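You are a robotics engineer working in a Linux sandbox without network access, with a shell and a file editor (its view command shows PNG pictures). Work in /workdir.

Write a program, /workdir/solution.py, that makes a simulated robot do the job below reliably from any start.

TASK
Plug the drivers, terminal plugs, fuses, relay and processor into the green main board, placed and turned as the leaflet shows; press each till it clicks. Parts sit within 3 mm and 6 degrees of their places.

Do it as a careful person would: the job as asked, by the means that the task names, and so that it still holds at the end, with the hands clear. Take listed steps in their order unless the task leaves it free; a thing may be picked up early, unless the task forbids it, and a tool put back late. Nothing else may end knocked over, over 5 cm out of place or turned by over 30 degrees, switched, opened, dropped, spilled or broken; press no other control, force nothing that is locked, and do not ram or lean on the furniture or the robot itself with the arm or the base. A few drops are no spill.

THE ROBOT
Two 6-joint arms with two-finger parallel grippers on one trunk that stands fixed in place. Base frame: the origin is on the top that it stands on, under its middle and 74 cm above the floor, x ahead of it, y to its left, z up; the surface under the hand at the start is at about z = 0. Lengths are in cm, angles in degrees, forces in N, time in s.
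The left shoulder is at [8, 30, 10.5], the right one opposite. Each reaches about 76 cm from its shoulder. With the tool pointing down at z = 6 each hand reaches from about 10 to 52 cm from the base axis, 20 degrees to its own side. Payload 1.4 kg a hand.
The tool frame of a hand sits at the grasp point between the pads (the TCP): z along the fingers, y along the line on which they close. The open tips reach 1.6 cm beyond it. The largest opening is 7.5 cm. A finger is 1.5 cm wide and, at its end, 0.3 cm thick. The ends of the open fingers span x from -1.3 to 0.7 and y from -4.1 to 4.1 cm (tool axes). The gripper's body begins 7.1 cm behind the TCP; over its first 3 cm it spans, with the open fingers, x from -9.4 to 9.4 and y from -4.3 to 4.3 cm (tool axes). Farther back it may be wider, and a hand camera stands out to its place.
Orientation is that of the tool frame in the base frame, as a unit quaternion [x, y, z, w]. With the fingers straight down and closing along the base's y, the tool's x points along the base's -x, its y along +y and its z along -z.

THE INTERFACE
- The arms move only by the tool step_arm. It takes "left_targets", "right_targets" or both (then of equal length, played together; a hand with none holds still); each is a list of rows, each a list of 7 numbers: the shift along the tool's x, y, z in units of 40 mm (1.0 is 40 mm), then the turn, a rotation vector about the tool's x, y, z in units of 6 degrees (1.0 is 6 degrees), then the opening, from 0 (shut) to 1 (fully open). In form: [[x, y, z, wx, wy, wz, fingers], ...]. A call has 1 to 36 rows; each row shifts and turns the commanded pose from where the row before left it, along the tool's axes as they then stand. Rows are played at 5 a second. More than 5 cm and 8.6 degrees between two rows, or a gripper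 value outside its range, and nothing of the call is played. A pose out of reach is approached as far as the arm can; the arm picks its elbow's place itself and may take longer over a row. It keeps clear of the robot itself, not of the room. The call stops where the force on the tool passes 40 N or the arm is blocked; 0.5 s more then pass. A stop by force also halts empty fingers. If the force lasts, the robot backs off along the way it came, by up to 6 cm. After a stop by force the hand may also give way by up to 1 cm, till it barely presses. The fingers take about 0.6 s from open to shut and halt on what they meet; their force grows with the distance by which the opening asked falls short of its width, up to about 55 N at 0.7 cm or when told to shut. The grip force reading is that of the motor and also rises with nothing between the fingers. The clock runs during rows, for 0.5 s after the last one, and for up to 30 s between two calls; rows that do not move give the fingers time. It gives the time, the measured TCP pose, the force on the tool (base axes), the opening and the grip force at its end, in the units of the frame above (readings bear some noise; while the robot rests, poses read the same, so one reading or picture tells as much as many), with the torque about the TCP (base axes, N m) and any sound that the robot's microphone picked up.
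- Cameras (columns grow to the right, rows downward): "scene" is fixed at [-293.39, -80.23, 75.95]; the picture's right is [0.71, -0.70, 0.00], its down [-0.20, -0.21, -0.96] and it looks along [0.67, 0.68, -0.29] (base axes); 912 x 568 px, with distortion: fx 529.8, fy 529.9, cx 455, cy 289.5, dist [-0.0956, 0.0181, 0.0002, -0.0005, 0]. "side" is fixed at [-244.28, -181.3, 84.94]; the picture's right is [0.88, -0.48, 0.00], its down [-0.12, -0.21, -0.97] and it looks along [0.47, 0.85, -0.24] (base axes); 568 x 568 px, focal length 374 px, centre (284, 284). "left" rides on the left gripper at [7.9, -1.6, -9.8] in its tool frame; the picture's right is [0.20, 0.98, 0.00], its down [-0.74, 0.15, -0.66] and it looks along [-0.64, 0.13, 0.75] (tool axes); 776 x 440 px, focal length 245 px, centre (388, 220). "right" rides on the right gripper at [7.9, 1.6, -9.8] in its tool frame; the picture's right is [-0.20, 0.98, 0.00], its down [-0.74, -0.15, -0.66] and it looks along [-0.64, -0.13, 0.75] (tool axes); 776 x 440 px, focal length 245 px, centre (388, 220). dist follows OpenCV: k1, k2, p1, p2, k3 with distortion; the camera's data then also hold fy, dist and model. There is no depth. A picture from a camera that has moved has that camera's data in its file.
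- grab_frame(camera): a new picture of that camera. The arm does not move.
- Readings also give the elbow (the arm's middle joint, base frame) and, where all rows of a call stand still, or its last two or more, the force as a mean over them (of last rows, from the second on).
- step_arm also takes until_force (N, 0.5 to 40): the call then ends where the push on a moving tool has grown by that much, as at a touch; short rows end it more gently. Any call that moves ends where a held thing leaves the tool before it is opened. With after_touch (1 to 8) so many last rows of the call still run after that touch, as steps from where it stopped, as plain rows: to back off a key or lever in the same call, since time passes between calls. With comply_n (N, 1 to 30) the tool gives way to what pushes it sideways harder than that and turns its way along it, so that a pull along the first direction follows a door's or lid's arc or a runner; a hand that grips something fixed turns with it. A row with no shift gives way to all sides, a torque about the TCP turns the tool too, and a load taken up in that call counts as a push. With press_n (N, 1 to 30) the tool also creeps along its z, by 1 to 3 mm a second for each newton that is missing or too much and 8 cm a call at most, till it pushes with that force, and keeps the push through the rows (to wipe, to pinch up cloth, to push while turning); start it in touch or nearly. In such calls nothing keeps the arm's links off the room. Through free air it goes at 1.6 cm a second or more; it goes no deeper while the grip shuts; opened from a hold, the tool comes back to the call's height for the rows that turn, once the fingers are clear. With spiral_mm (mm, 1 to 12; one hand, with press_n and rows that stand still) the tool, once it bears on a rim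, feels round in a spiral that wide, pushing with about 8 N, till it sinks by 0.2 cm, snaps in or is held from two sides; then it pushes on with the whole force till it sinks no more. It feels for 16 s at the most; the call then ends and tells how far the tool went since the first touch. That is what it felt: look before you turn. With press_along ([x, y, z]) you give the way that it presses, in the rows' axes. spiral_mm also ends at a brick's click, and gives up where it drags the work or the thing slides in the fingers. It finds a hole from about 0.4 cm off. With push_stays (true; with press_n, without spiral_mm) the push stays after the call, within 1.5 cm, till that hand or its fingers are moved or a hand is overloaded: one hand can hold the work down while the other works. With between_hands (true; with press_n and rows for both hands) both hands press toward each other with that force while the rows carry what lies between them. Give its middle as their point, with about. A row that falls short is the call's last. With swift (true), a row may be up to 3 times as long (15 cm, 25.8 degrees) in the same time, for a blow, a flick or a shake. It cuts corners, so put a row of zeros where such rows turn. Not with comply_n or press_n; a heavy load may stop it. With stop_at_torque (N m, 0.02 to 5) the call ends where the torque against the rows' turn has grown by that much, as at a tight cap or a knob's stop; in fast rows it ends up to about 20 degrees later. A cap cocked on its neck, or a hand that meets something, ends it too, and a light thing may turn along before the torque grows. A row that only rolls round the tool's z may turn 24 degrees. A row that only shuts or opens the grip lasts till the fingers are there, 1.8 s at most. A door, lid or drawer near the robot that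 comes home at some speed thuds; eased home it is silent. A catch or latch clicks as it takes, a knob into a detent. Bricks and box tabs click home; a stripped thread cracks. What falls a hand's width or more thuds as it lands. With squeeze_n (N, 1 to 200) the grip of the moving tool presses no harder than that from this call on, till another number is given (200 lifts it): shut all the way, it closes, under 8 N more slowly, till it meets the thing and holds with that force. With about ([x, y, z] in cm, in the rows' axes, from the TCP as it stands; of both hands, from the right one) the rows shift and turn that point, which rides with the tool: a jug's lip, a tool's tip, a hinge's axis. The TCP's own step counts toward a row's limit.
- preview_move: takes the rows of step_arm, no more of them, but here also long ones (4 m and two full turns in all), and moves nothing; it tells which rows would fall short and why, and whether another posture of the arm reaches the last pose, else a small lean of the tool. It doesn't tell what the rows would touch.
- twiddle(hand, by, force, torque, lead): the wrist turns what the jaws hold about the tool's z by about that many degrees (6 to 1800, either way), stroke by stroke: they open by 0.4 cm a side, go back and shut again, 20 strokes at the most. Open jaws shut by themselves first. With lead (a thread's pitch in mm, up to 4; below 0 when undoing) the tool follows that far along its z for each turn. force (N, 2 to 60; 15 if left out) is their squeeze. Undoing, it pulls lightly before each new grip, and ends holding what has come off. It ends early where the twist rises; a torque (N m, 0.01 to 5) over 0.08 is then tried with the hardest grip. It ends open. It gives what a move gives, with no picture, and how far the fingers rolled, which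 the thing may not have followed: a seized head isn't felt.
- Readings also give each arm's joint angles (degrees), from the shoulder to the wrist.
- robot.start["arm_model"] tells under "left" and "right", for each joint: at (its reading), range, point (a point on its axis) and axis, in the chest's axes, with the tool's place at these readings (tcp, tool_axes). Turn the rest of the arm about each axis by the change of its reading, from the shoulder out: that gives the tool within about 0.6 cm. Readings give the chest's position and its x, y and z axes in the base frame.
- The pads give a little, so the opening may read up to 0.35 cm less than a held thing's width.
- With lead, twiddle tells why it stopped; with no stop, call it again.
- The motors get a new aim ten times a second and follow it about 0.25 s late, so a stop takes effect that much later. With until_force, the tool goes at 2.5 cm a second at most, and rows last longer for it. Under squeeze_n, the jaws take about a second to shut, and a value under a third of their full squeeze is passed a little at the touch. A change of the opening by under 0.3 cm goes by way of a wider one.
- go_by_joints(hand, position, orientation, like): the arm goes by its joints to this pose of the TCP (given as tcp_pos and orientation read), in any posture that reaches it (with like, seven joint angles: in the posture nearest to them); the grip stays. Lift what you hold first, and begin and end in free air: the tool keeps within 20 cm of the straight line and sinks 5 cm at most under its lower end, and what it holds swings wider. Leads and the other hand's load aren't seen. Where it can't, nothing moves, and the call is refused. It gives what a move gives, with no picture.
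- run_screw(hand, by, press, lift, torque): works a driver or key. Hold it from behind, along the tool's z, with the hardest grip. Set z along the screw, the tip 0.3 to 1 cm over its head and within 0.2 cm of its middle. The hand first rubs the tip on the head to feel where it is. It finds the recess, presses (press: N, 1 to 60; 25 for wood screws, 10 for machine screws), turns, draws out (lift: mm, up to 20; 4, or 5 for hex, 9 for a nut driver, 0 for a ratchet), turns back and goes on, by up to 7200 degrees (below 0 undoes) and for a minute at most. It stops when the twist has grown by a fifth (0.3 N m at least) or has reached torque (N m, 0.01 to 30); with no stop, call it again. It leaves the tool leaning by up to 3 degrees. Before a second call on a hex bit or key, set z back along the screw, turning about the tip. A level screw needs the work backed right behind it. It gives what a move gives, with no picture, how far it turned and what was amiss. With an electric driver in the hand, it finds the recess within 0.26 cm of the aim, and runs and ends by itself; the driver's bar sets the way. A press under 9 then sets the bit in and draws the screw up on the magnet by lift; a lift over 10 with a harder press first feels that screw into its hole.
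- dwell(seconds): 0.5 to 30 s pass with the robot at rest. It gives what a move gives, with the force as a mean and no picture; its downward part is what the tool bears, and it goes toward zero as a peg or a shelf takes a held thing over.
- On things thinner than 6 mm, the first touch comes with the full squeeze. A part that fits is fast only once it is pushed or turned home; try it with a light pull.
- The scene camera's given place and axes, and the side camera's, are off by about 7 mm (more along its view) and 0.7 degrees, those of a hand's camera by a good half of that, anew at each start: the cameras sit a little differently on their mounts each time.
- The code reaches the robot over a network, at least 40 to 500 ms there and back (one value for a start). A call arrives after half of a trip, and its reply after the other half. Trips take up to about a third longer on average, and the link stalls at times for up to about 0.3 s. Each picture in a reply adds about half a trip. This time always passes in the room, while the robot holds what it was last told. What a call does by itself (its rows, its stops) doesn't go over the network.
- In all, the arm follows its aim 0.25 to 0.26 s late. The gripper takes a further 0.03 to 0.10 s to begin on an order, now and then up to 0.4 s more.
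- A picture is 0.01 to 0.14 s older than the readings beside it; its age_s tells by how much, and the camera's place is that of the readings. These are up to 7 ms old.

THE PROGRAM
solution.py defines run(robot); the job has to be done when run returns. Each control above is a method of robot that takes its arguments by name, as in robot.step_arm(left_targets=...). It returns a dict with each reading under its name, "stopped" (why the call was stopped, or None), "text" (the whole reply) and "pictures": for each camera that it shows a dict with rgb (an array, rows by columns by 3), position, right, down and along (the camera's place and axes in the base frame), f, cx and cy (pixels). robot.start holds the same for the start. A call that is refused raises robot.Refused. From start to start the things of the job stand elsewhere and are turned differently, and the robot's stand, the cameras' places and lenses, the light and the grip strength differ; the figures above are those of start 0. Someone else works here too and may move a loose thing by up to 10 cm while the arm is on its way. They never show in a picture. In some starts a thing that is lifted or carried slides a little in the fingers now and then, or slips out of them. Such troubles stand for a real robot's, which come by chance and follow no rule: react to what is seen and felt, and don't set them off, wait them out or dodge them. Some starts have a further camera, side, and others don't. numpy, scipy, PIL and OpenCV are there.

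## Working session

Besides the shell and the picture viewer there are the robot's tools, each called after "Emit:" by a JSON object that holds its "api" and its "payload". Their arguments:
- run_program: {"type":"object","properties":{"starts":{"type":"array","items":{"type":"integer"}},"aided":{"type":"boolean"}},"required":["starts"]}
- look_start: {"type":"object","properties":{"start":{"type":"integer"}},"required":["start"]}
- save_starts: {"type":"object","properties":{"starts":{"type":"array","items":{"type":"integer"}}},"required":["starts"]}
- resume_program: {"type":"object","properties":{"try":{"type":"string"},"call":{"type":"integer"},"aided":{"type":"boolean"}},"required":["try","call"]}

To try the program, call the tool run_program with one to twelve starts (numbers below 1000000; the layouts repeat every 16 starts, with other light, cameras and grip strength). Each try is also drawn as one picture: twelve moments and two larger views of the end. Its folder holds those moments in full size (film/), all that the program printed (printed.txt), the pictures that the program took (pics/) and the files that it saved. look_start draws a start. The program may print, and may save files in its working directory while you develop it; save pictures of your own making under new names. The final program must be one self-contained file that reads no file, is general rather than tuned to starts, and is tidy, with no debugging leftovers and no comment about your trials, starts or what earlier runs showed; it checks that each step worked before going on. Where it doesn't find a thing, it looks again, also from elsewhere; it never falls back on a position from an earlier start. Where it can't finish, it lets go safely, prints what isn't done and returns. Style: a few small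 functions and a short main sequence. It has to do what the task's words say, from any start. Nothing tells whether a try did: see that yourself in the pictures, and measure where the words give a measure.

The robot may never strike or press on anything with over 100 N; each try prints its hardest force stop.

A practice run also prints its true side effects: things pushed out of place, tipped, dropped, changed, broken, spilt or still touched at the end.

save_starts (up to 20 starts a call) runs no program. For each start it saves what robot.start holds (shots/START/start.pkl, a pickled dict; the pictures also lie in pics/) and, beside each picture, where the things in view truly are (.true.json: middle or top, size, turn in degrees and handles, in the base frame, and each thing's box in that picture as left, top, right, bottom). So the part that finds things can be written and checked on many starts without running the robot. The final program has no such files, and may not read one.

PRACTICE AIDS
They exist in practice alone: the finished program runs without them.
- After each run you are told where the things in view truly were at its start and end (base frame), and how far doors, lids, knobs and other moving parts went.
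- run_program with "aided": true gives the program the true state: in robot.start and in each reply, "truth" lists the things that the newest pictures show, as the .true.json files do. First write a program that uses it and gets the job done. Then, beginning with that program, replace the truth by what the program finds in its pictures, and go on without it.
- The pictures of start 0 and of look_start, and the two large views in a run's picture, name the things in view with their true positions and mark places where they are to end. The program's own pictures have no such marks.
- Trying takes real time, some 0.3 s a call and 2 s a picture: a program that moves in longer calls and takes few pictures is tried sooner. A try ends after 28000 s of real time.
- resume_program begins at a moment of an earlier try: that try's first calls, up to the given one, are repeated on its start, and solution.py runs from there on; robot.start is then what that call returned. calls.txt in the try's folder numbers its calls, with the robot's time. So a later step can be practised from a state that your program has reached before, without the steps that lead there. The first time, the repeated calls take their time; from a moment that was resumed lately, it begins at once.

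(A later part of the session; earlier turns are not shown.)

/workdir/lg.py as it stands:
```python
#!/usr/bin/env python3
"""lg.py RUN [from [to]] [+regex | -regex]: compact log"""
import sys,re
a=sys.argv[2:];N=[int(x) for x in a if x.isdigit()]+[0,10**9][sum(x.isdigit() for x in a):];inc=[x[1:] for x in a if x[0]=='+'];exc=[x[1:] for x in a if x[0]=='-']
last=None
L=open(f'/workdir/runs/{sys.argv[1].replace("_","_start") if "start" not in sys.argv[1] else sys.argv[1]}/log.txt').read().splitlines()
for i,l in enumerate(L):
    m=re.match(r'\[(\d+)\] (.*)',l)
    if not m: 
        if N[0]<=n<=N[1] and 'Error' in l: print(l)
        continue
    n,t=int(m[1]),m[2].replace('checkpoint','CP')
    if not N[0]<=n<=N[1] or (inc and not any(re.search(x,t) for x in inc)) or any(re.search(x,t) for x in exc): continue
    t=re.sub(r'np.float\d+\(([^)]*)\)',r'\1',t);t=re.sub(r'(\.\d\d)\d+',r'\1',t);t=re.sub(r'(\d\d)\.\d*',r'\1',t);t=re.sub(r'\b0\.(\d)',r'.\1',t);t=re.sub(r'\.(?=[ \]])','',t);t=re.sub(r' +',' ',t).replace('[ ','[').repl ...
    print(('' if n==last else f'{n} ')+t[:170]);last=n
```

Emit:
{"api": "run_program", "payload": {"starts": [2,3,4,5,8,9,13,15], "aided": true}}

```text
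start 2: the program ran to its end; ended at 1191 s after 588 calls; force stops 0; side effects: none; picture: runs/036_start2/film.png
truly, at the start (base frame, cm): green main board middle [41.0, 21.5, 1.4], turned -136.0 degrees; motor driver middle [50.9, 13.6, 1.2], turned 143.0 degrees; motor driver middle [64.5, 19.1, 1.2], turned 67.0 degrees; motor driver middle [73.9, 29.6, 1.2], turned 25.0 degrees; motor driver middle [51.9, 48.3, 2.2], turned 155.0 degrees; motor driver middle [39.2, 43.1, 1.2], turned 113.0 degrees; terminal plug middle [45.5, 0.4, 1.3], turned -145.0 degrees; terminal plug middle [49.1, 2.8, 1.3], turned -20.0 degrees; terminal plug middle [34.6, 39.7, 1.3], turned -110.0 degrees; plug-in fuse middle [70.9, 40.3, 0.4], turned -32.0 degrees; plug-in fuse middle [58.3, 19.1, 0.4], turned -20.0 degrees; processor module middle [29.2, 33.9, 1.0], turned 100.0 degrees; drive unit parts board middle [59.2, 38.2, 1.0], turned -134.0 degrees; drive unit parts board middle [28.0, -2.0, 1.0], turned -134.0 degrees; drive unit leaflet middle [60.4, -4.1, 13.3], turned -136.0 degrees
truly, at the end (base frame, cm): green main board middle [41.0, 21.5, 1.4], turned -136.0 degrees; motor driver middle [49.2, 28.8, 3.2], turned -137.0 degrees; motor driver middle [39.6, 19.7, 3.2], turned -137.0 degrees; motor driver middle [33.3, 13.6, 3.2], turned 43.0 degrees; motor driver middle [46.0, 25.8, 3.2], turned -137.0 degrees; motor driver middle [42.8, 22.7, 3.2], turned -136.0 degrees; motor driver middle [36.5, 16.6, 3.2], turned -136.0 degrees; terminal plug middle [46.6, 18.8, 3.2], turned -136.0 degrees; terminal plug middle [40.2, 12.7, 3.2], turned -136.0 degrees; terminal plug middle [37.0, 9.7, 3.2], turned -137.0 degrees; terminal plug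 middle [43.4, 15.7, 3.2], turned -137.0 degrees; terminal plug middle [52.9, 24.9, 3.2], turned -137.0 degrees; terminal plug middle [49.7, 21.8, 3.2], turned -136.0 degrees; plug-in fuse middle [45.5, 32.4, 3.4], turned 44.0 degrees; plug-in fuse middle [41.5, 28.7, 3.4], turned -136.0 degrees; power relay middle [37.0, 24.4, 3.6], turned -136.0 degrees
truly, parts that move: brown mailer left outer wall turns from 90 (shut) to 0 (open) degrees: -0 at the start, -0 to -0 on the way, -0 at the end; brown mailer left inner wall turns from 90 (shut) to 0 (open) degrees: 0 at the start, 0 to 0 on the way, 0 at the end; brown mailer lid turns from 90 (shut) to 0 (open) degrees: -0 at the start, -0 to -0 on the way, -0 at the end; brown mailer back wall turns from 90 (shut) to 0 (open) degrees: -0 at the start, -0 to -0 on the way, -0 at the end; brown mailer tuck flap turns from 90 (shut) to 0 (open) degrees: -0 at the start, -0 to -0 on the way, -0 at the end; brown mailer front wall turns from 90 (shut) to 0 (open) degrees: 0 at the start, 0 to 0 on the way, 0 at the end
16 of 16 parts are plugged in.
real 2250 s, cpu 324 s

start 3: the program ran to its end; ended at 1528 s after 593 calls; force stops 0; side effects: none; picture: runs/036_start3/film.png
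truly, at the start (base frame, cm): green main board middle [26.7, 34.0, 1.4], turned 134.0 degrees; motor driver middle [56.0, 59.0, 1.2], turned -49.0 degrees; motor driver middle [50.4, 30.5, 1.2], turned 45.0 degrees; motor driver middle [51.9, 61.9, 1.2], turned -129.0 degrees; motor driver middle [40.9, 39.1, 1.2], turned 21.0 degrees; terminal plug middle [25.4, -5.9, 1.3], turned 64.0 degrees; terminal plug middle [21.5, -4.2, 1.3], turned -126.0 degrees; plug-in fuse middle [58.5, 28.0, 0.4], turned 28.0 degrees; power relay middle [41.2, 12.2, 1.6], turned -52.0 degrees; processor module middle [42.4, 21.9, 1.0], turned 17.0 degrees; drive unit parts board middle [14.0, 9.7, 1.0], turned -143.0 degrees; drive unit parts board middle [52.1, 46.2, 1.0], turned -135.0 degrees; drive unit leaflet middle [54.7, 7.1, 13.3], turned -134.0 degrees
truly, at the end (base frame, cm): green main board middle [26.7, 34.0, 1.4], turned 134.0 degrees; motor driver middle [31.1, 29.0, 3.2], turned 134.0 degrees; motor driver middle [34.1, 25.9, 3.2], turned -46.0 degrees; motor driver middle [21.8, 38.4, 3.2], turned 135.0 degrees; motor driver middle [24.9, 35.3, 3.2], turned -45.0 degrees; motor driver middle [28.0, 32.2, 3.2], turned 134.0 degrees; motor driver middle [18.7, 41.6, 3.2], turned -46.0 degrees; terminal plug middle [18.0, 34.6, 3.2], turned 135.0 degrees; terminal plug middle [27.2, 25.2, 3.2], turned 135.0 degrees; terminal plug middle [14.9, 37.8, 3.2], turned 134.0 degrees; terminal plug middle [21.0, 31.5, 3.2], turned 135.0 degrees; terminal plug middle [30.3, 22.1, 3.2], turned 135.0 degrees; terminal plug middle [24.1, 28.4, 3.2], turned 134.0 degrees; plug-in fuse middle [37.7, 29.7, 3.4], turned 135.0 degrees; plug-in fuse middle [33.9, 33.5, 3.4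], turned 135.0 degrees; power relay middle [29.6, 37.9, 3.6], turned 134.0 degrees
16 of 16 parts are plugged in.
real 2724 s, cpu 348 s

start 4: the program ran to its end; ended at 2313 s after 1185 calls; force stops 0; side effects: none; picture: runs/036_start4/film.png
truly, at the start (base frame, cm): green main board middle [33.0, -32.0, 1.4], turned -45.0 degrees; motor driver middle [45.1, -22.2, 1.2], turned -143.0 degrees; motor driver middle [31.7, -13.9, 1.2], turned 48.0 degrees; motor driver middle [16.7, -0.2, 1.7], turned -163.0 degrees; motor driver middle [20.8, -37.9, 1.2], turned -17.0 degrees; motor driver middle [24.4, 3.0, 1.2], turned -167.0 degrees; motor driver middle [11.6, -7.8, 2.2], turned 85.0 degrees; terminal plug middle [47.6, -62.8, 0.7], turned -75.0 degrees; terminal plug middle [59.0, -36.2, 2.3], turned 46.0 degrees; terminal plug middle [38.2, -52.8, 1.3], turned 30.0 degrees; terminal plug middle [47.2, -50.1, 2.3], turned -131.0 degrees; terminal plug middle [59.5, -55.6, 0.7], turned -127.0 degrees; plug-in fuse middle [38.8, -18.0, 0.4], turned 77.0 degrees; plug-in fuse middle [16.8, -11.4, 1.4], turned -120.0 degrees; power relay middle [67.3, -36.9, 1.4], turned 143.0 degrees; processor module middle [64.3, -55.0, 1.0], turned -149.0 degrees
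truly, at the end (base frame, cm): green main board middle [33.1, -32.0, 1.4], turned -45.0 degrees; motor driver middle [28.7, -27.1, 3.2], turned -45.0 degrees; motor driver middle [25.6, -23.9, 3.2], turned -45.0 degrees; motor driver middle [41.1, -39.5, 3.2], turned 135.0 degrees; motor driver middle [34.9, -33.3, 3.2], turned -45.0 degrees; motor driver middle [38.0, -36.4, 3.2], turned 135.0 degrees; motor driver middle [31.8, -30.2, 3.2], turned -45.0 degrees; terminal plug middle [41.8, -32.6, 3.2], turned -45.0 degrees; terminal plug middle [38.7, -29.5, 3.2], turned -45.0 degrees; terminal plug middle [35.6, -26.4, 3.2], turned -45.0 degrees; terminal plug middle [29.4, -20.1, 3.2], turned -45.0 degrees; terminal plug middle [32.5, -23.2, 3.2], turned -45.0 degrees; terminal plug middle [44.9, -35.7, 3.2], turned -45.0 degrees; plug-in fuse middle [46.5, -23.4, 0.4], turned 135.0 degrees; plug-in fuse middle [25.9, -31.6, 3.4], turned 135.0 degrees; power relay middle [30.2, -36.0, 3.6], turned -45.0 degrees
Not done: the yellow fuse for socket 13; the part is no longer where it was
15 of 16 parts are plugged in.
real 3752 s, cpu 550 s

start 5: the program ran to its end; ended at 1276 s after 593 calls; force stops 0; side effects: none; picture: runs/036_start5/film.png
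truly, at the start (base frame, cm): green main board middle [31.6, 23.5, 1.4], turned -135.0 degrees; motor driver middle [59.7, 48.2, 1.2], turned 25.0 degrees; motor driver middle [58.3, 33.0, 2.2], turned -134.0 degrees; motor driver middle [45.3, 19.9, 1.2], turned 102.0 degrees; motor driver middle [50.2, 13.6, 1.2], turned -166.0 degrees; motor driver middle [43.1, 53.9, 1.2], turned -43.0 degrees; terminal plug middle [35.7, 2.3, 1.3], turned 107.0 degrees; plug-in fuse middle [70.0, 39.8, 0.4], turned 36.0 degrees; plug-in fuse middle [57.4, 24.6, 0.8], turned 71.0 degrees; power relay middle [13.4, -9.1, 1.6], turned 75.0 degrees; processor module middle [40.4, 10.2, 1.0], turned -173.0 degrees; drive unit parts board middle [51.4, 39.4, 1.0], turned -130.0 degrees; drive unit parts board middle [16.1, 3.0, 1.0], turned -135.0 degrees; drive unit leaflet middle [55.9, -2.2, 13.3], turned -137.0 degrees
truly, at the end (base frame, cm): green main board middle [31.6, 23.5, 1.4], turned -135.0 degrees; motor driver middle [30.3, 21.7, 3.2], turned 45.0 degrees; motor driver middle [36.6, 27.9, 3.2], turned -135.0 degrees; motor driver middle [24.1, 15.5, 3.2], turned 45.0 degrees; motor driver middle [39.6, 31.0, 3.2], turned -136.0 degrees; motor driver middle [33.4, 24.8, 3.2], turned 45.0 degrees; motor driver middle [27.2, 18.6, 3.2], turned 45.0 degrees; terminal plug middle [43.5, 27.2, 3.2], turned -135.0 degrees; terminal plug middle [40.4, 24.1, 3.2], turned -135.0 degrees; terminal plug middle [34.1, 17.9, 3.2], turned -135.0 degrees; terminal plug middle [27.9, 11.7, 3.2], turned -136.0 degrees; terminal plug middle [37.3, 21.0, 3.2], turned -135.0 degrees; terminal plug middle [31.0, 14.8, 3.2], turned -135.0 degrees; plug-in fuse middle [35.8, 34.6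, 3.4], turned 45.0 degrees; plug-in fuse middle [32.0, 30.7, 3.4], turned -134.0 degrees; power relay middle [27.6, 26.4, 3.6], turned -135.0 degrees
16 of 16 parts are plugged in.
real 2299 s, cpu 355 s

start 8: the program ran to its end; ended at 1027 s after 488 calls; force stops 0; side effects: none; picture: runs/036_start8/film.png
truly, at the start (base frame, cm): green main board middle [31.0, 23.7, 1.4], turned -138.0 degrees; motor driver middle [55.6, 18.3, 1.2], turned -111.0 degrees; motor driver middle [46.1, 49.5, 2.2], turned 58.0 degrees; motor driver middle [62.2, 45.6, 1.2], turned -180.0 degrees; motor driver middle [50.3, 15.8, 1.2], turned -97.0 degrees; motor driver middle [18.1, 30.1, 1.2], turned 110.0 degrees; terminal plug middle [28.9, -3.7, 1.3], turned -42.0 degrees; terminal plug middle [44.0, 7.9, 1.3], turned 72.0 degrees; terminal plug middle [30.8, -7.7, 1.3], turned 90.0 degrees; plug-in fuse middle [47.1, 55.5, 0.4], turned 63.0 degrees; plug-in fuse middle [40.4, 47.0, 0.4], turned -128.0 degrees; power relay middle [9.1, -6.6, 1.6], turned 169.0 degrees; processor module middle [38.3, 1.6, 1.0], turned -102.0 degrees; drive unit parts board middle [16.1, 3.0, 1.0], turned -135.0 degrees; drive unit leaflet middle [55.8, -2.9, 13.3], turned -136.0 degrees; drive unit parts board middle [52.4, 38.2, 1.0], turned -134.0 degrees
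truly, at the end (base frame, cm): green main board middle [31.0, 23.6, 1.4], turned -138.0 degrees; motor driver middle [29.6, 21.9, 3.2], turned -138.0 degrees; motor driver middle [36.1, 27.7, 3.2], turned 42.0 degrees; motor driver middle [26.3, 18.9, 3.2], turned -138.0 degrees; motor driver middle [39.4, 30.7, 3.2], turned -138.0 degrees; motor driver middle [32.9, 24.8, 3.2], turned 42.0 degrees; motor driver middle [23.0, 16.0, 3.2], turned -139.0 degrees; terminal plug middle [29.9, 14.9, 3.2], turned -138.0 degrees; terminal plug middle [39.8, 23.7, 3.2], turned -138.0 degrees; terminal plug middle [36.5, 20.8, 3.2], turned -138.0 degrees; terminal plug middle [33.2, 17.8, 3.2], turned -138.0 degrees; terminal plug middle [43.1, 26.6, 3.2], turned -138.0 degrees; terminal plug middle [26.6, 12.0, 3.2], turned -138.0 degrees; plug-in fuse middle [35.9, 34.4, 3.4], turned 43.0 degrees; plug-in fuse middle [31.8, 30.8, 3.4], turned 42.0 degrees; power relay middle [27.1, 26.7, 3.6], turned -138.0 degrees
truly, parts that move: brown mailer front wall turns from 90 (shut) to 0 (open) degrees: 0 at the start, 0 to 0 on the way, 0 at the end; brown mailer back wall turns from 90 (shut) to 0 (open) degrees: -0 at the start, -0 to -0 on the way, -0 at the end; brown mailer lid turns from 90 (shut) to 0 (open) degrees: -0 at the start, -0 to -0 on the way, -0 at the end; brown mailer left lid wing turns from 90 (shut) to 0 (open) degrees: 0 at the start, 0 to 0 on the way, 0 at the end; brown mailer left front ear turns from 90 (shut) to 0 (open) degrees: -0 at the start, -0 to -0 on the way, -0 at the end; brown mailer left outer wall turns from 90 (shut) to 0 (open) degrees: -0 at the start, -0 to -0 on the way, -0 at the end; brown mailer left inner wall turns from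 90 (shut) to 0 (open) degrees: 0 at the start, 0 to 0 on the way, 0 at the end; brown mailer tuck flap turns from 90 (shut) to 0 (open) degrees: -0 at the start, -0 to -0 on the way, -0 at the end
solution.py:1036: RuntimeWarning: invalid value encountered in arccos
  log('grip', cost[best], risk[best], choices[best], 'tilt', np.degrees(np.arccos(-poses[best, 2, 2])), arm.posture(poses[best]).round())
16 of 16 parts are plugged in.
real 1948 s, cpu 297 s

start 9: the program ran to its end; ended at 2072 s after 1001 calls; force stops 0; side effects: none; picture: runs/036_start9/film.png
truly, at the start (base frame, cm): green main board middle [25.7, -31.0, 1.4], turned -90.0 degrees; motor driver middle [29.1, -12.1, 2.2], turned 74.0 degrees; motor driver middle [25.2, -6.1, 2.2], turned -171.0 degrees; motor driver middle [42.5, -9.6, 1.8], turned 117.0 degrees; motor driver middle [45.5, -0.9, 1.2], turned 167.0 degrees; motor driver middle [13.4, -11.0, 1.2], turned 39.0 degrees; terminal plug middle [45.6, -47.1, 1.3], turned 65.0 degrees; terminal plug middle [37.8, -41.8, 1.3], turned -1.0 degrees; terminal plug middle [47.2, -63.9, 1.3], turned 72.0 degrees; terminal plug middle [30.4, -47.5, 0.7], turned -170.0 degrees; terminal plug middle [36.5, -49.9, 2.3], turned 57.0 degrees; terminal plug middle [44.6, -36.3, 1.3], turned -45.0 degrees; plug-in fuse middle [41.6, -27.7, 0.4], turned 144.0 degrees; plug-in fuse middle [35.9, -6.6, 1.4], turned -171.0 degrees; power relay middle [13.9, -59.0, 1.6], turned 82.0 degrees; processor module middle [24.1, -68.1, 1.0], turned -70.0 degrees
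truly, at the end (base frame, cm): green main board middle [25.7, -31.0, 1.4], turned -90.0 degrees; motor driver middle [26.1, -20.0, 3.2], turned -90.0 degrees; motor driver middle [26.1, -24.4, 3.2], turned -90.0 degrees; motor driver middle [26.1, -28.8, 3.2], turned -90.0 degrees; motor driver middle [26.1, -33.2, 3.2], turned -90.0 degrees; motor driver middle [26.1, -42.0, 3.2], turned -90.0 degrees; motor driver middle [26.1, -37.6, 3.2], turned -90.0 degrees; terminal plug middle [31.5, -24.4, 3.2], turned -90.0 degrees; terminal plug middle [31.5, -28.8, 3.2], turned -90.0 degrees; terminal plug middle [31.5, -37.6, 3.2], turned -90.0 degrees; terminal plug middle [31.5, -42.0, 3.2], turned -90.0 degrees; terminal plug middle [31.5, -20.0, 3.2], turned -90.0 degrees; terminal plug middle [31.5, -33.2, 3.2], turned -90.0 degrees; plug-in fuse middle [20.9, -20.2, 3.4], turned -90.0 degrees; plug-in fuse middle [20.9, -25.6, 3.4], turned -90.0 degrees; power relay middle [20.9, -31.8, 3.6], turned -90.0 degrees
16 of 16 parts are plugged in.
real 3602 s, cpu 488 s

start 13: the program ran to its end; ended at 1485 s after 716 calls; force stops 0; side effects: none; picture: runs/036_start13/film.png
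truly, at the start (base frame, cm): green main board middle [22.4, -40.6, 1.4], turned 60.0 degrees; motor driver middle [16.1, -11.9, 2.2], turned 61.0 degrees; motor driver middle [34.3, -6.3, 1.1], turned -177.0 degrees; motor driver middle [30.4, -13.3, 1.2], turned 141.0 degrees; motor driver middle [43.8, -13.5, 1.2], turned 64.0 degrees; motor driver middle [18.2, -3.7, 2.3], turned 177.0 degrees; motor driver middle [12.9, -0.5, 1.2], turned -4.0 degrees; terminal plug middle [37.3, -53.2, 1.3], turned 46.0 degrees; terminal plug middle [48.4, -30.7, 1.3], turned -149.0 degrees; terminal plug middle [47.1, -37.8, 0.7], turned -118.0 degrees; terminal plug middle [64.6, -50.8, 1.3], turned 84.0 degrees; terminal plug middle [42.1, -50.5, 2.3], turned -139.0 degrees; terminal plug middle [54.7, -41.1, 2.3], turned -83.0 degrees; plug-in fuse middle [40.4, -20.4, 0.4], turned -154.0 degrees; plug-in fuse middle [37.3, -22.6, 0.4], turned 38.0 degrees; power relay middle [43.4, -62.9, 1.6], turned -89.0 degrees
truly, at the end (base frame, cm): green main board middle [22.4, -40.6, 1.4], turned 60.0 degrees; motor driver middle [18.8, -46.1, 3.2], turned 61.0 degrees; motor driver middle [23.1, -38.5, 3.2], turned -120.0 degrees; motor driver middle [20.9, -42.3, 3.2], turned 60.0 degrees; motor driver middle [16.6, -50.0, 3.2], turned -120.0 degrees; motor driver middle [25.3, -34.7, 3.2], turned -120.0 degrees; motor driver middle [27.5, -30.8, 3.2], turned 60.0 degrees; terminal plug middle [11.9, -47.3, 3.2], turned 61.0 degrees; terminal plug middle [14.0, -43.5, 3.2], turned 60.0 degrees; terminal plug middle [18.4, -35.8, 3.2], turned 61.0 degrees; terminal plug middle [22.8, -28.2, 3.2], turned 62.0 degrees; terminal plug middle [16.2, -39.6, 3.2], turned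 60.0 degrees; terminal plug middle [20.6, -32.0, 3.2], turned 60.0 degrees; plug-in fuse middle [21.1, -52.4, 3.4], turned 60.0 degrees; plug-in fuse middle [23.8, -47.7, 3.4], turned 60.0 degrees; power relay middle [26.9, -42.3, 3.6], turned 61.0 degrees
16 of 16 parts are plugged in.
real 2675 s, cpu 397 s

start 15: the program ran to its end; ended at 1352 s after 590 calls; force stops 0; side effects: none; picture: runs/036_start15/film.png
truly, at the start (base frame, cm): green main board middle [31.3, 30.6, 1.4], turned 121.0 degrees; motor driver middle [51.3, 17.8, 1.2], turned 58.0 degrees; motor driver middle [64.7, 46.2, 1.1], turned 57.0 degrees; motor driver middle [46.5, 42.0, 2.2], turned 19.0 degrees; motor driver middle [59.0, 13.4, 1.2], turned 34.0 degrees; motor driver middle [62.3, 35.9, 2.1], turned 10.0 degrees; motor driver middle [57.7, 54.3, 1.2], turned 136.0 degrees; terminal plug middle [48.6, 12.4, 1.3], turned -18.0 degrees; terminal plug middle [29.7, -1.2, 2.3], turned -156.0 degrees; terminal plug middle [13.0, 17.4, 1.3], turned -9.0 degrees; terminal plug middle [42.4, 3.9, 1.3], turned -155.0 degrees; plug-in fuse middle [52.6, 12.3, 0.4], turned -163.0 degrees; plug-in fuse middle [73.5, 31.7, 0.4], turned 25.0 degrees; power relay middle [34.8, -11.5, 1.4], turned 58.0 degrees; processor module middle [21.9, 15.1, 2.1], turned -76.0 degrees; drive unit parts board middle [58.4, 39.4, 1.0], turned -137.0 degrees
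truly, at the end (base frame, cm): green main board middle [31.3, 30.6, 1.4], turned 121.0 degrees; motor driver middle [36.7, 21.0, 3.2], turned 121.0 degrees; motor driver middle [29.9, 32.3, 3.2], turned 122.0 degrees; motor driver middle [32.1, 28.6, 3.2], turned 121.0 degrees; motor driver middle [34.4, 24.8, 3.2], turned 121.0 degrees; motor driver middle [27.6, 36.1, 3.2], turned 121.0 degrees; motor driver middle [25.3, 39.8, 3.2], turned 121.0 degrees; terminal plug middle [29.8, 22.0, 3.2], turned 121.0 degrees; terminal plug middle [23.0, 33.3, 3.2], turned 121.0 degrees; terminal plug middle [25.2, 29.5, 3.2], turned 121.0 degrees; terminal plug middle [27.5, 25.7, 3.2], turned 121.0 degrees; terminal plug middle [32.1, 18.2, 3.2], turned 120.0 degrees; terminal plug middle [20.7, 37.0, 3.2], turned 121.0 degrees; plug-in fuse middle [41.0, 23.9, 3.4], turned 121.0 degrees; plug-in fuse middle [38.2, 28.5, 3.4], turned -59.0 degrees; power relay middle [35.0, 33.8, 3.6], turned 121.0 degrees
16 of 16 parts are plugged in.
real 2420 s, cpu 346 s
```

```bash
cd /workdir; ./sm.py 036 | cut -c1-900
```

```text
== 036_start2 16 sockets t 1151.8   bad [] 
  1plu@1 RRPIc | 9red@291 PiiLPIc
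== 036_start3 16 sockets t 1486.3   bad [] 
  1plu@1 RRPIc | 8red@236 PiiLPIc
== 036_start4 17 sockets t 2295.0   bad [13] 
  1plu@1 RRPIc | 13yel@379 PLPLPLPLPL(475:no-longer)PLPLPLPLPLPLP | 14ora@600 L(612:no-longer)PIc | 17yel@736 PLPLPLPLPLPLPLPLPL(909:no-longer)PLPLPLPLPLPLPLPLPLPLPL(1121:no-longer)PLPLPL
== 036_start5 16 sockets t 1241.9   bad [16] 
  1plu@1 RRPIc | 6plu@160 PLPLPLPIc | 7red@237 (243:no-longer)PIc | 10blu@341 PIccc(370:not-sit)P{pop}Ic | 15rel@512 R(538:no-longer)PIc
== 036_start8 16 sockets t 997.3   bad [16] 
  1plu@1 RRPIc | 14ora@384 RPIc
== 036_start9 16 sockets t 2041.2   bad [16] 
  1plu@1 RRPIc | 6plu@169 PLPLPLPIc | 12blu@395 PiiLPiiLPIc | 13yel@506 PL(530:no-longer).PL(571:no-longer).PL(614:no-longer)P(642:main-board)..LPLPLPIcc | 14ora@730 PL(754:no-longer)PLPL(801:no-longer)PLPLPLPLPIc | 15rel@905 R(933:no-longer).PIc
== 036_start13 16 sockets t 1453.4   bad [16] 
  1plu@1 RRPIc | 10blu@313 R(340:no-longer)PIc | 11blu@365 PiiLPIc | 14ora@524 PLPLPLPLPLPIc
== 036_start15 16 sockets t 1311.3   bad [] 
  1plu@1 RRPIc
```

```bash
cd /workdir && ./lg.py 036_4 379 520 -upset -trays -"at grip" -^seat -CP | cut -c1-190 | head -90
```

```text
379 check [(.62, .13)] [0 -.01 -.03 .06 -.1 -.16] d [-.04 0 -.08] tilt 0/0 dyaw 0
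grip 64 .8 [1 -96 0 0 .3 0 1.1] tilt 6.0 [20 24 100 49 96 27]
383 stock yellow fuse .24 [38 -17 1.4] True yellow fuse at [37 -16 .62] r 34 up [-.02 -1 .02] yaw -101 sh .89 cv 1.19 | d [-.03 .3 .22] tilt 89/90 dyaw 1
grip 64 .8 [1 -96 0 0 .3 0 1.1] tilt 6.0 [20 24 100 49 96 28]
385 last look [-.03 -.06 .02 -.14 -.66 -.47] yellow fuse at [37 -16 .42] r 34 up [0 -1 .01] yaw -102 sh .84 cv 1.16 | d [-.06 .23 .02] tilt 89/90 dyaw 1
392 hold [.01 -.06 .07] moved .08 share .68 width 2.82 tilt 90/90 dyaw 0
rest 54 up [0 -1 0] [45 -23] [14 36 81 57 89 -49]
394 hold [.02 .02 0] moved .02 share .39 width 2.82 tilt 90/90 dyaw 0
hold slid [.03 .02 -.03] .39 -.0
398 laid yellow fuse at [45 -22 .38] r 41 up [0 -1 0] yaw -30 sh .00 cv .00 | d [.07 .25 -.02] tilt 90/90 dyaw 0
grip 57 8.78 [4 -48 0 0 0 0 1.1] tilt 48 [23 14 124 6 129 38]
402 stock yellow fuse .24 [46 -22 1.4] True yellow fuse at [45 -22 .52] r 41 up [-.01 -1 0] yaw -30 sh .82 cv 1.20 | d [.14 .18 .12] tilt 90/90 dyaw 0
stock relay .14 [39 -21 1.4] False relay at [37 -23 .16] r 32 up [-.8 -.52 -.3] yaw 107 sh -.06 cv -.02 | d [-29 12 -1.24] tilt 108/90 dyaw -37
stock relay .06 [39 -24 1.4] False relay at [37 -25 .24] r 32 up [-.45 -.25 -.86] yaw 51 sh .46 cv .04 | d [-28 10 -1.16] tilt 149/90 dyaw -92
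grip 57 8.78 [4 -48 0 0 0 0 1.1] tilt 48 [23 14 124 7 129 39]
405 last look [-.21 .16 .22 -.14 -.31 -.24] yellow fuse at [45 -22 .6] r 40 up [.01 -1 0] yaw -31 sh .87 cv .42 | d [-.06 .33 .2] tilt 90/90 dyaw -0
410 hold [-.03 -.02 -.06] moved .06 share .86 width 2.8 tilt 90/92 dyaw -3
rest 57 up [0 -1 0] [44 -22] [25 13 125 8 130 41]
412 hold [.01 0 -.03] moved .01 share .83 width 2.8 tilt 90/91 dyaw -2
416 laid yellow fuse at [44 -21 .38] r 40 up [0 -1 0] yaw -30 sh .00 cv .00 | d [-.22 .46 -.02] tilt 90/90 dyaw -2
grip 61 8.78 [4 -48 0 0 0 0 1.1] tilt 48 [25 13 125 8 130 41]
420 stock yellow fuse .23 [45 -21 1.4] True yellow fuse at [45 -21 .74] r 40 up [-.03 -1 .05] yaw -29 sh .80 cv 1.07 | d [.06 .18 .34] tilt 87/90 dyaw -0
stock relay .13 [38 -20 1.4] False relay at [34 -23 -.59] r 29 up [-.15 -.86 -.48] yaw 176 sh -.19 cv .07 | d [-32 12 -1.99] tilt 119/90 dyaw 33
stock relay .05 [44 -19 1.4] False relay at [46 -17 3.61] r 42 up [-.51 -.59 .63] yaw 42 sh -.39 cv -.30 | d [-19 18 2.21] tilt 51/90 dyaw -101
grip 61 8.78 [4 -48 0 0 0 0 1.1] tilt 48 [24 12 126 6 129 38]
422 last look [-.09 .1 .2 -.07 -.26 .18] yellow fuse at [44 -21 .59] r 40 up [0 -1 0] yaw -28 sh .89 cv .48 | d [-.04 .27 .19] tilt 90/90 dyaw 0
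427 hold [.05 -.04 .03] moved .07 share .8 width 2.82 tilt 90/90 dyaw -0
rest 61 up [0 -1 0] [47 -26] [19 22 110 20 135 51]
429 hold [-.01 0 -.02] moved .02 share .44 width 2.82 tilt 90/90 dyaw -0
hold slid [.01 0 -.05] .44 -.0
433 laid yellow fuse at [48 -25 .38] r 43 up [0 -1 0] yaw -45 sh .00 cv .00 | d [-.14 .19 -.02] tilt 90/90 dyaw -1
grip 65 8.78 [4 -48 0 0 0 0 1.1] tilt 48 [19 22 111 19 135 51]
437 stock yellow fuse .24 [49 -25 1.4] True yellow fuse at [49 -25 .7] r 43 up [-.02 -1 0] yaw -44 sh .85 cv 1.20 | d [.2 .08 .3] tilt 90/90 dyaw 0
stock relay .08 [42 -25 1.4] False relay at [40 -27 -.63] r 34 up [.01 .54 -.84] yaw -134 sh .21 cv .18 | d [-26 8.37 -2.03] tilt 147/90 dyaw 83
grip 65 8.78 [4 -48 0 0 0 0 1.1] tilt 48 [19 23 111 18 134 50]
439 last look [-.07 .12 .09 .1 -.48 .59] yellow fuse at [48 -25 .48] r 43 up [0 -1 .01] yaw -44 sh .87 cv .45 | d [.12 .21 .08] tilt 90/90 dyaw 1
446 hold [-.04 -.03 -.05] moved .07 share .74 width 2.8 tilt 90/87 dyaw -0
rest 65 up [0 -1 0] [46 -24] [21 15 123 6 128 36]
448 hold [.02 -.02 -0] moved .03 share .8 width 2.8 tilt 89/87 dyaw -0
452 laid yellow fuse at [46 -23 .38] r 41 up [0 -1 0] yaw -30 sh .00 cv .00 | d [.06 .24 -.02] tilt 90/90 dyaw 0
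grip 69 8.78 [4 -48 0 0 0 0 1.1] tilt 48 [21 14 123 5 128 36]
456 stock yellow fuse .25 [47 -23 1.4] True yellow fuse at [46 -23 .79] r 41 up [-.03 -1 .08] yaw -30 sh .79 cv 1.17 | d [.1 .24 .39] tilt 85/90 dyaw 1
stock relay .07 [41 -24 1.4] False relay at [38 -26 -.7] r 33 up [.22 -.51 .83] yaw 116 sh .19 cv .12 | d [-27 9.46 -2.1] tilt 34/90 dyaw -28
grip 69 8.78 [4 -48 0 0 0 0 1.1] tilt 48 [21 14 123 5 128 36]
458 last look [-.13 -.05 .25 -.08 -.22 -.41] yellow fuse at [46 -23 .64] r 41 up [0 -1 0] yaw -30 sh .88 cv .45 | d [-.03 .19 .24] tilt 90/90 dyaw 0
463 hold [.08 -.03 .05] moved .1 share .74 width 2.78 tilt 90/90 dyaw 1
rest 69 up [0 -1 0] [34 -13] [48 21 110 51 140 91]
465 hold [.01 -.01 -.03] moved .02 share .82 width 2.78 tilt 90/90 dyaw 0
469 laid yellow fuse at [35 -12 .38] r 35 up [0 -1 0] yaw -45 sh .00 cv .00 | d [-.12 .4 -.02] tilt 90/90 dyaw 0
grip 72 8.69 [4 36 0 0 .15 0 1.1] tilt 36 [11 44 84 72 63 47]
473 stock yellow fuse .25 [36 -12 1.4] True yellow fuse at [35 -12 .66] r 35 up [-.02 -1 .03] yaw -45 sh .86 cv 1.14 | d [.07 .15 .26] tilt 88/90 dyaw 0
grip 73 9.89 [4 36 0 0 .15 0 1.1] tilt 36 [10 44 84 73 63 47]
475 last look [-.35 -.1 -.02 .02 -.04 -.5] yellow fuse at [35 -12 .36] r 34 up [0 -1 0] yaw -46 sh .88 cv -.43 | d [-.27 .05 -.04] tilt 90/90 dyaw -0
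SETBACK the part is no longer where it was 
481 stock yellow fuse .16 [36 -12 1.4] True yellow fuse at [35 -12 .51] r 35 up [-.03 -1 .04] yaw -45 sh .86 cv .59 | d [-.08 .24 .11] tilt 88/90 dyaw 1
grip 76 11 [4 -48 0 0 0 0 1.1] tilt 48 [48 21 110 50 141 91]
485 stock yellow fuse .24 [36 -12 1.4] True yellow fuse at [35 -12 .73] r 35 up [-.03 -1 .01] yaw -45 sh .79 cv 1.18 | d [.08 .19 .33] tilt 89/90 dyaw 1
grip 76 11 [4 -48 0 0 0 0 1.1] tilt 48 [48 21 110 50 141 91]
487 last look [-.26 .17 .14 .32 -.34 .2] yellow fuse at [35 -12 .54] r 35 up [0 -1 .01] yaw -45 sh .88 cv .54 | d [-.19 .36 .14] tilt 90/90 dyaw 1
493 hold [-.05 -.06 -.07] moved .11 share .83 width 2.81 tilt 90/92 dyaw -2
rest 73 up [0 -1 0] [44 -23] [25 20 113 24 137 59]
495 hold [.09 .02 .03] moved .09 share .57 width 2.81 tilt 89/91 dyaw -3
499 laid yellow fuse at [45 -22 .38] r 40 up [0 -1 0] yaw -45 sh .00 cv .00 | d [-.21 .31 -.02] tilt 90/90 dyaw -2
grip 77 8.78 [4 -48 0 0 0 0 1.1] tilt 48 [25 20 113 24 137 59]
503 stock yellow fuse .24 [46 -22 1.4] True yellow fuse at [46 -22 .53] r 41 up [-.02 -1 0] yaw -43 sh .83 cv 1.18 | d [.13 .01 .13] tilt 90/90 dyaw 0
stock relay .05 [45 -20 1.4] False relay at [45 -18 2.01] r 41 up [-.15 -.58 .8] yaw -178 sh -.02 cv -.45 | d [-21 17 .61] tilt 37/90 dyaw 39
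grip 77 8.78 [4 -48 0 0 0 0 1.1] tilt 48 [24 19 114 21 136 55]
505 last look [-.11 .22 .13 .24 -.44 .4] yellow fuse at [45 -22 .52] r 41 up [0 -1 .01] yaw -43 sh .85 cv .50 | d [.02 .24 .12] tilt 90/90 dyaw 1
512 hold [0 -.03 -.01] moved .04 share .72 width 2.8 tilt 90/90 dyaw 0
rest 77 up [0 -1 0] [44 -22] [25 13 125 8 130 41]
514 hold [.02 -.01 -.02] moved .01 share .82 width 2.8 tilt 89/89 dyaw 0
518 laid yellow fuse at [44 -21 .38] r 40 up [0 -1 0] yaw -30 sh .00 cv .00 | d [-.02 .36 -.02] tilt 90/90 dyaw 0
grip 81 8.78 [4 -48 0 0 0 0 1.1] tilt 48 [25 13 125 8 130 41]
```

```bash
cd /workdir && export OMP_NUM_THREADS=1 && sed -n 1,46p lib.py; ./lg.py 036_4 392 470 +seat | head
```

```text
import glob,pickle,time,sys,json,re,os
exec(compile(''.join(open(f).read() for f in sorted(glob.glob('/workdir/src/s[0-9]_*.py'))),'/workdir/solution.py','exec'))
_d=open('/workdir/src/dev.py').read();TRUTH={};exec(_d[_d.index('NAMES='):_d.index('class Recorder')])
np.set_printoptions(precision=2,suppress=True,linewidth=200)
from types import SimpleNamespace as NS
def log(*a): print(*[np.round(x,2) if isinstance(x,(float,np.floating)) else x for x in a])
def mkarm(name,s=0): return Arm(NS(start=pickle.load(open(f'/workdir/shots/{s}/start.pkl','rb'))),name)
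def sub(p,a,b):
    s=open(p).read();assert s.count(a)==1,(p,a,s.count(a));open(p,'w').write(s.replace(a,b))
def load(run):
    """arm, shots (with .truth, .call, .tag)"""
    d=glob.glob(f'/workdir/runs/{run}')[0];st,R=pickle.load(open(d+'/rec.pkl','rb'))
    G=[(i+1,r) for i,(n,k,r) in enumerate(R) if n=='grab_frame'];h=list(G[-1][1]['pictures'])[0]
    arm=Arm(NS(start=st),h);F=[f for f in sorted(glob.glob(d+'/pics/*.png'),key=lambda f:int(f.split('/')[-1].split('_')[0])) if '/000_' not in f];S=[]
    tags=dict(pickle.load(open(d+'/tags.pkl','rb'))[1]) if os.path.exists(d+'/tags.pkl') else {}
    if os.path.exists(d+'/errors.npy'): arm.errors=np.load(d+'/errors.npy')
    for (i,r),f in zip(G,F):
        arm.reply=next((c for n,k,c in R[i-1::-1] if h+'_grip_width' in c),st)
        s=Shot(arm,dict(r['pictures'][h],rgb=cv2.imread(f)[...,::-1].copy()),(150,150,150));s.truth=r.get('truth');s.call=i;s.tag=tags.get(i);s.file=f;S.append(s)
    w=table_grey(S[:5])
    for s in S: s.white=w
    return arm,S
RUNS=['008_start1']+[f'010_start{s}' for s in(0,4,6,7,12,13)]
def wire(shot,things,col=(255,255,0),k=1,im=None):
    im=cv2.resize(shot.rgb,None,fx=k,fy=k,interpolation=cv2.INTER_CUBIC) if im is None else im
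    f=render(things,shot.camera,FRAME,k)[1];e=(f!=np.roll(f,1,0))|(f!=np.roll(f,1,1));im[e]=col;return im
def montage(ims,cols,name='a',size=None):
    if size: ims=[cv2.resize(i,size,interpolation=cv2.INTER_AREA) for i in ims]
    ims=list(ims)+[ims[0]*0]*(-len(ims)%cols)
    cv2.imwrite(f'/workdir/pics/{name}.png',np.vstack([np.hstack(ims[i:i+cols]) for i in range(0,len(ims),cols)])[...,::-1])
def state(run,call):
    d=pickle.loads(pickle.load(open(f'/workdir/runs/{run}/states.pkl','rb'))[call]);return d
def load2(run,calls):
    """bench at the last checkpoint before the calls, and those shots"""
    run=run.replace('_','_start');D=f'/workdir/runs/{run}';st,R=pickle.load(open(D+'/rec.pkl','rb'));S=pickle.load(open(D+'/states.pkl','rb'))
    src=open(D+'/solution.py').read();base=int(src.split('\nBASE=')[1].split()[0]) if src.count('\nBASE=')>1 else 0
    exec(_d[_d.index('def restore'):_d.index("BASE=globals")].replace('lookouts(a);',''),globals())
    b,_=restore(NS(start=st),S[max([k for k in S if k<=max(calls)] or [min(S)])]);arm=b.arm;h=arm.name;reply=arm.reply
    G=[i+1 for i,(n,k,r) in enumerate(R) if n=='grab_frame'];F=[f for f in sorted(glob.glob(D+'/pics/*.png'),key=lambda f:int(f.split('/')[-1].split('_')[0])) if '/000_' not in f][-len(G):];out=[]
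    for c in calls:
        j=np.abs(np.array(G)+base-c).argmin();i=G[j];arm.reply=next((c for n,k,c in R[i-1::-1] if h+'_grip_width' in c),st)
        s=Shot(arm,dict(R[i-1][2]['pictures'][h],rgb=cv2.imread(F[j])[...,::-1].copy()),b.white);s.truth=R[i-1][2].get('truth');s.call=i+base;out.append(s)
    arm.reply=reply;return b,out
def zoom(shot,thing,k=4,size=70):
    s=shot.facing(thing.middle);w=np.s_[(220-size//2)*k:(220+size//2)*k,(388-size//2)*k:(388+size//2)*k]
    return [cv2.resize(s.rgb,None,fx=k,fy=k,interpolation=cv2.INTER_CUBIC)[w],wire(s,[thing],k=k)[w]]
392 seat [300 300] True [-78 40 157 80 37 170]
410 seat [300 300] False [-165 56 169 42 76 -93]
427 seat [300 300] False [-164 54 169 43 75 -93]
446 seat [300 300] False [-166 54 170 43 77 -93]
463 seat [300 300] False [-164 55 169 43 75 -93]
```

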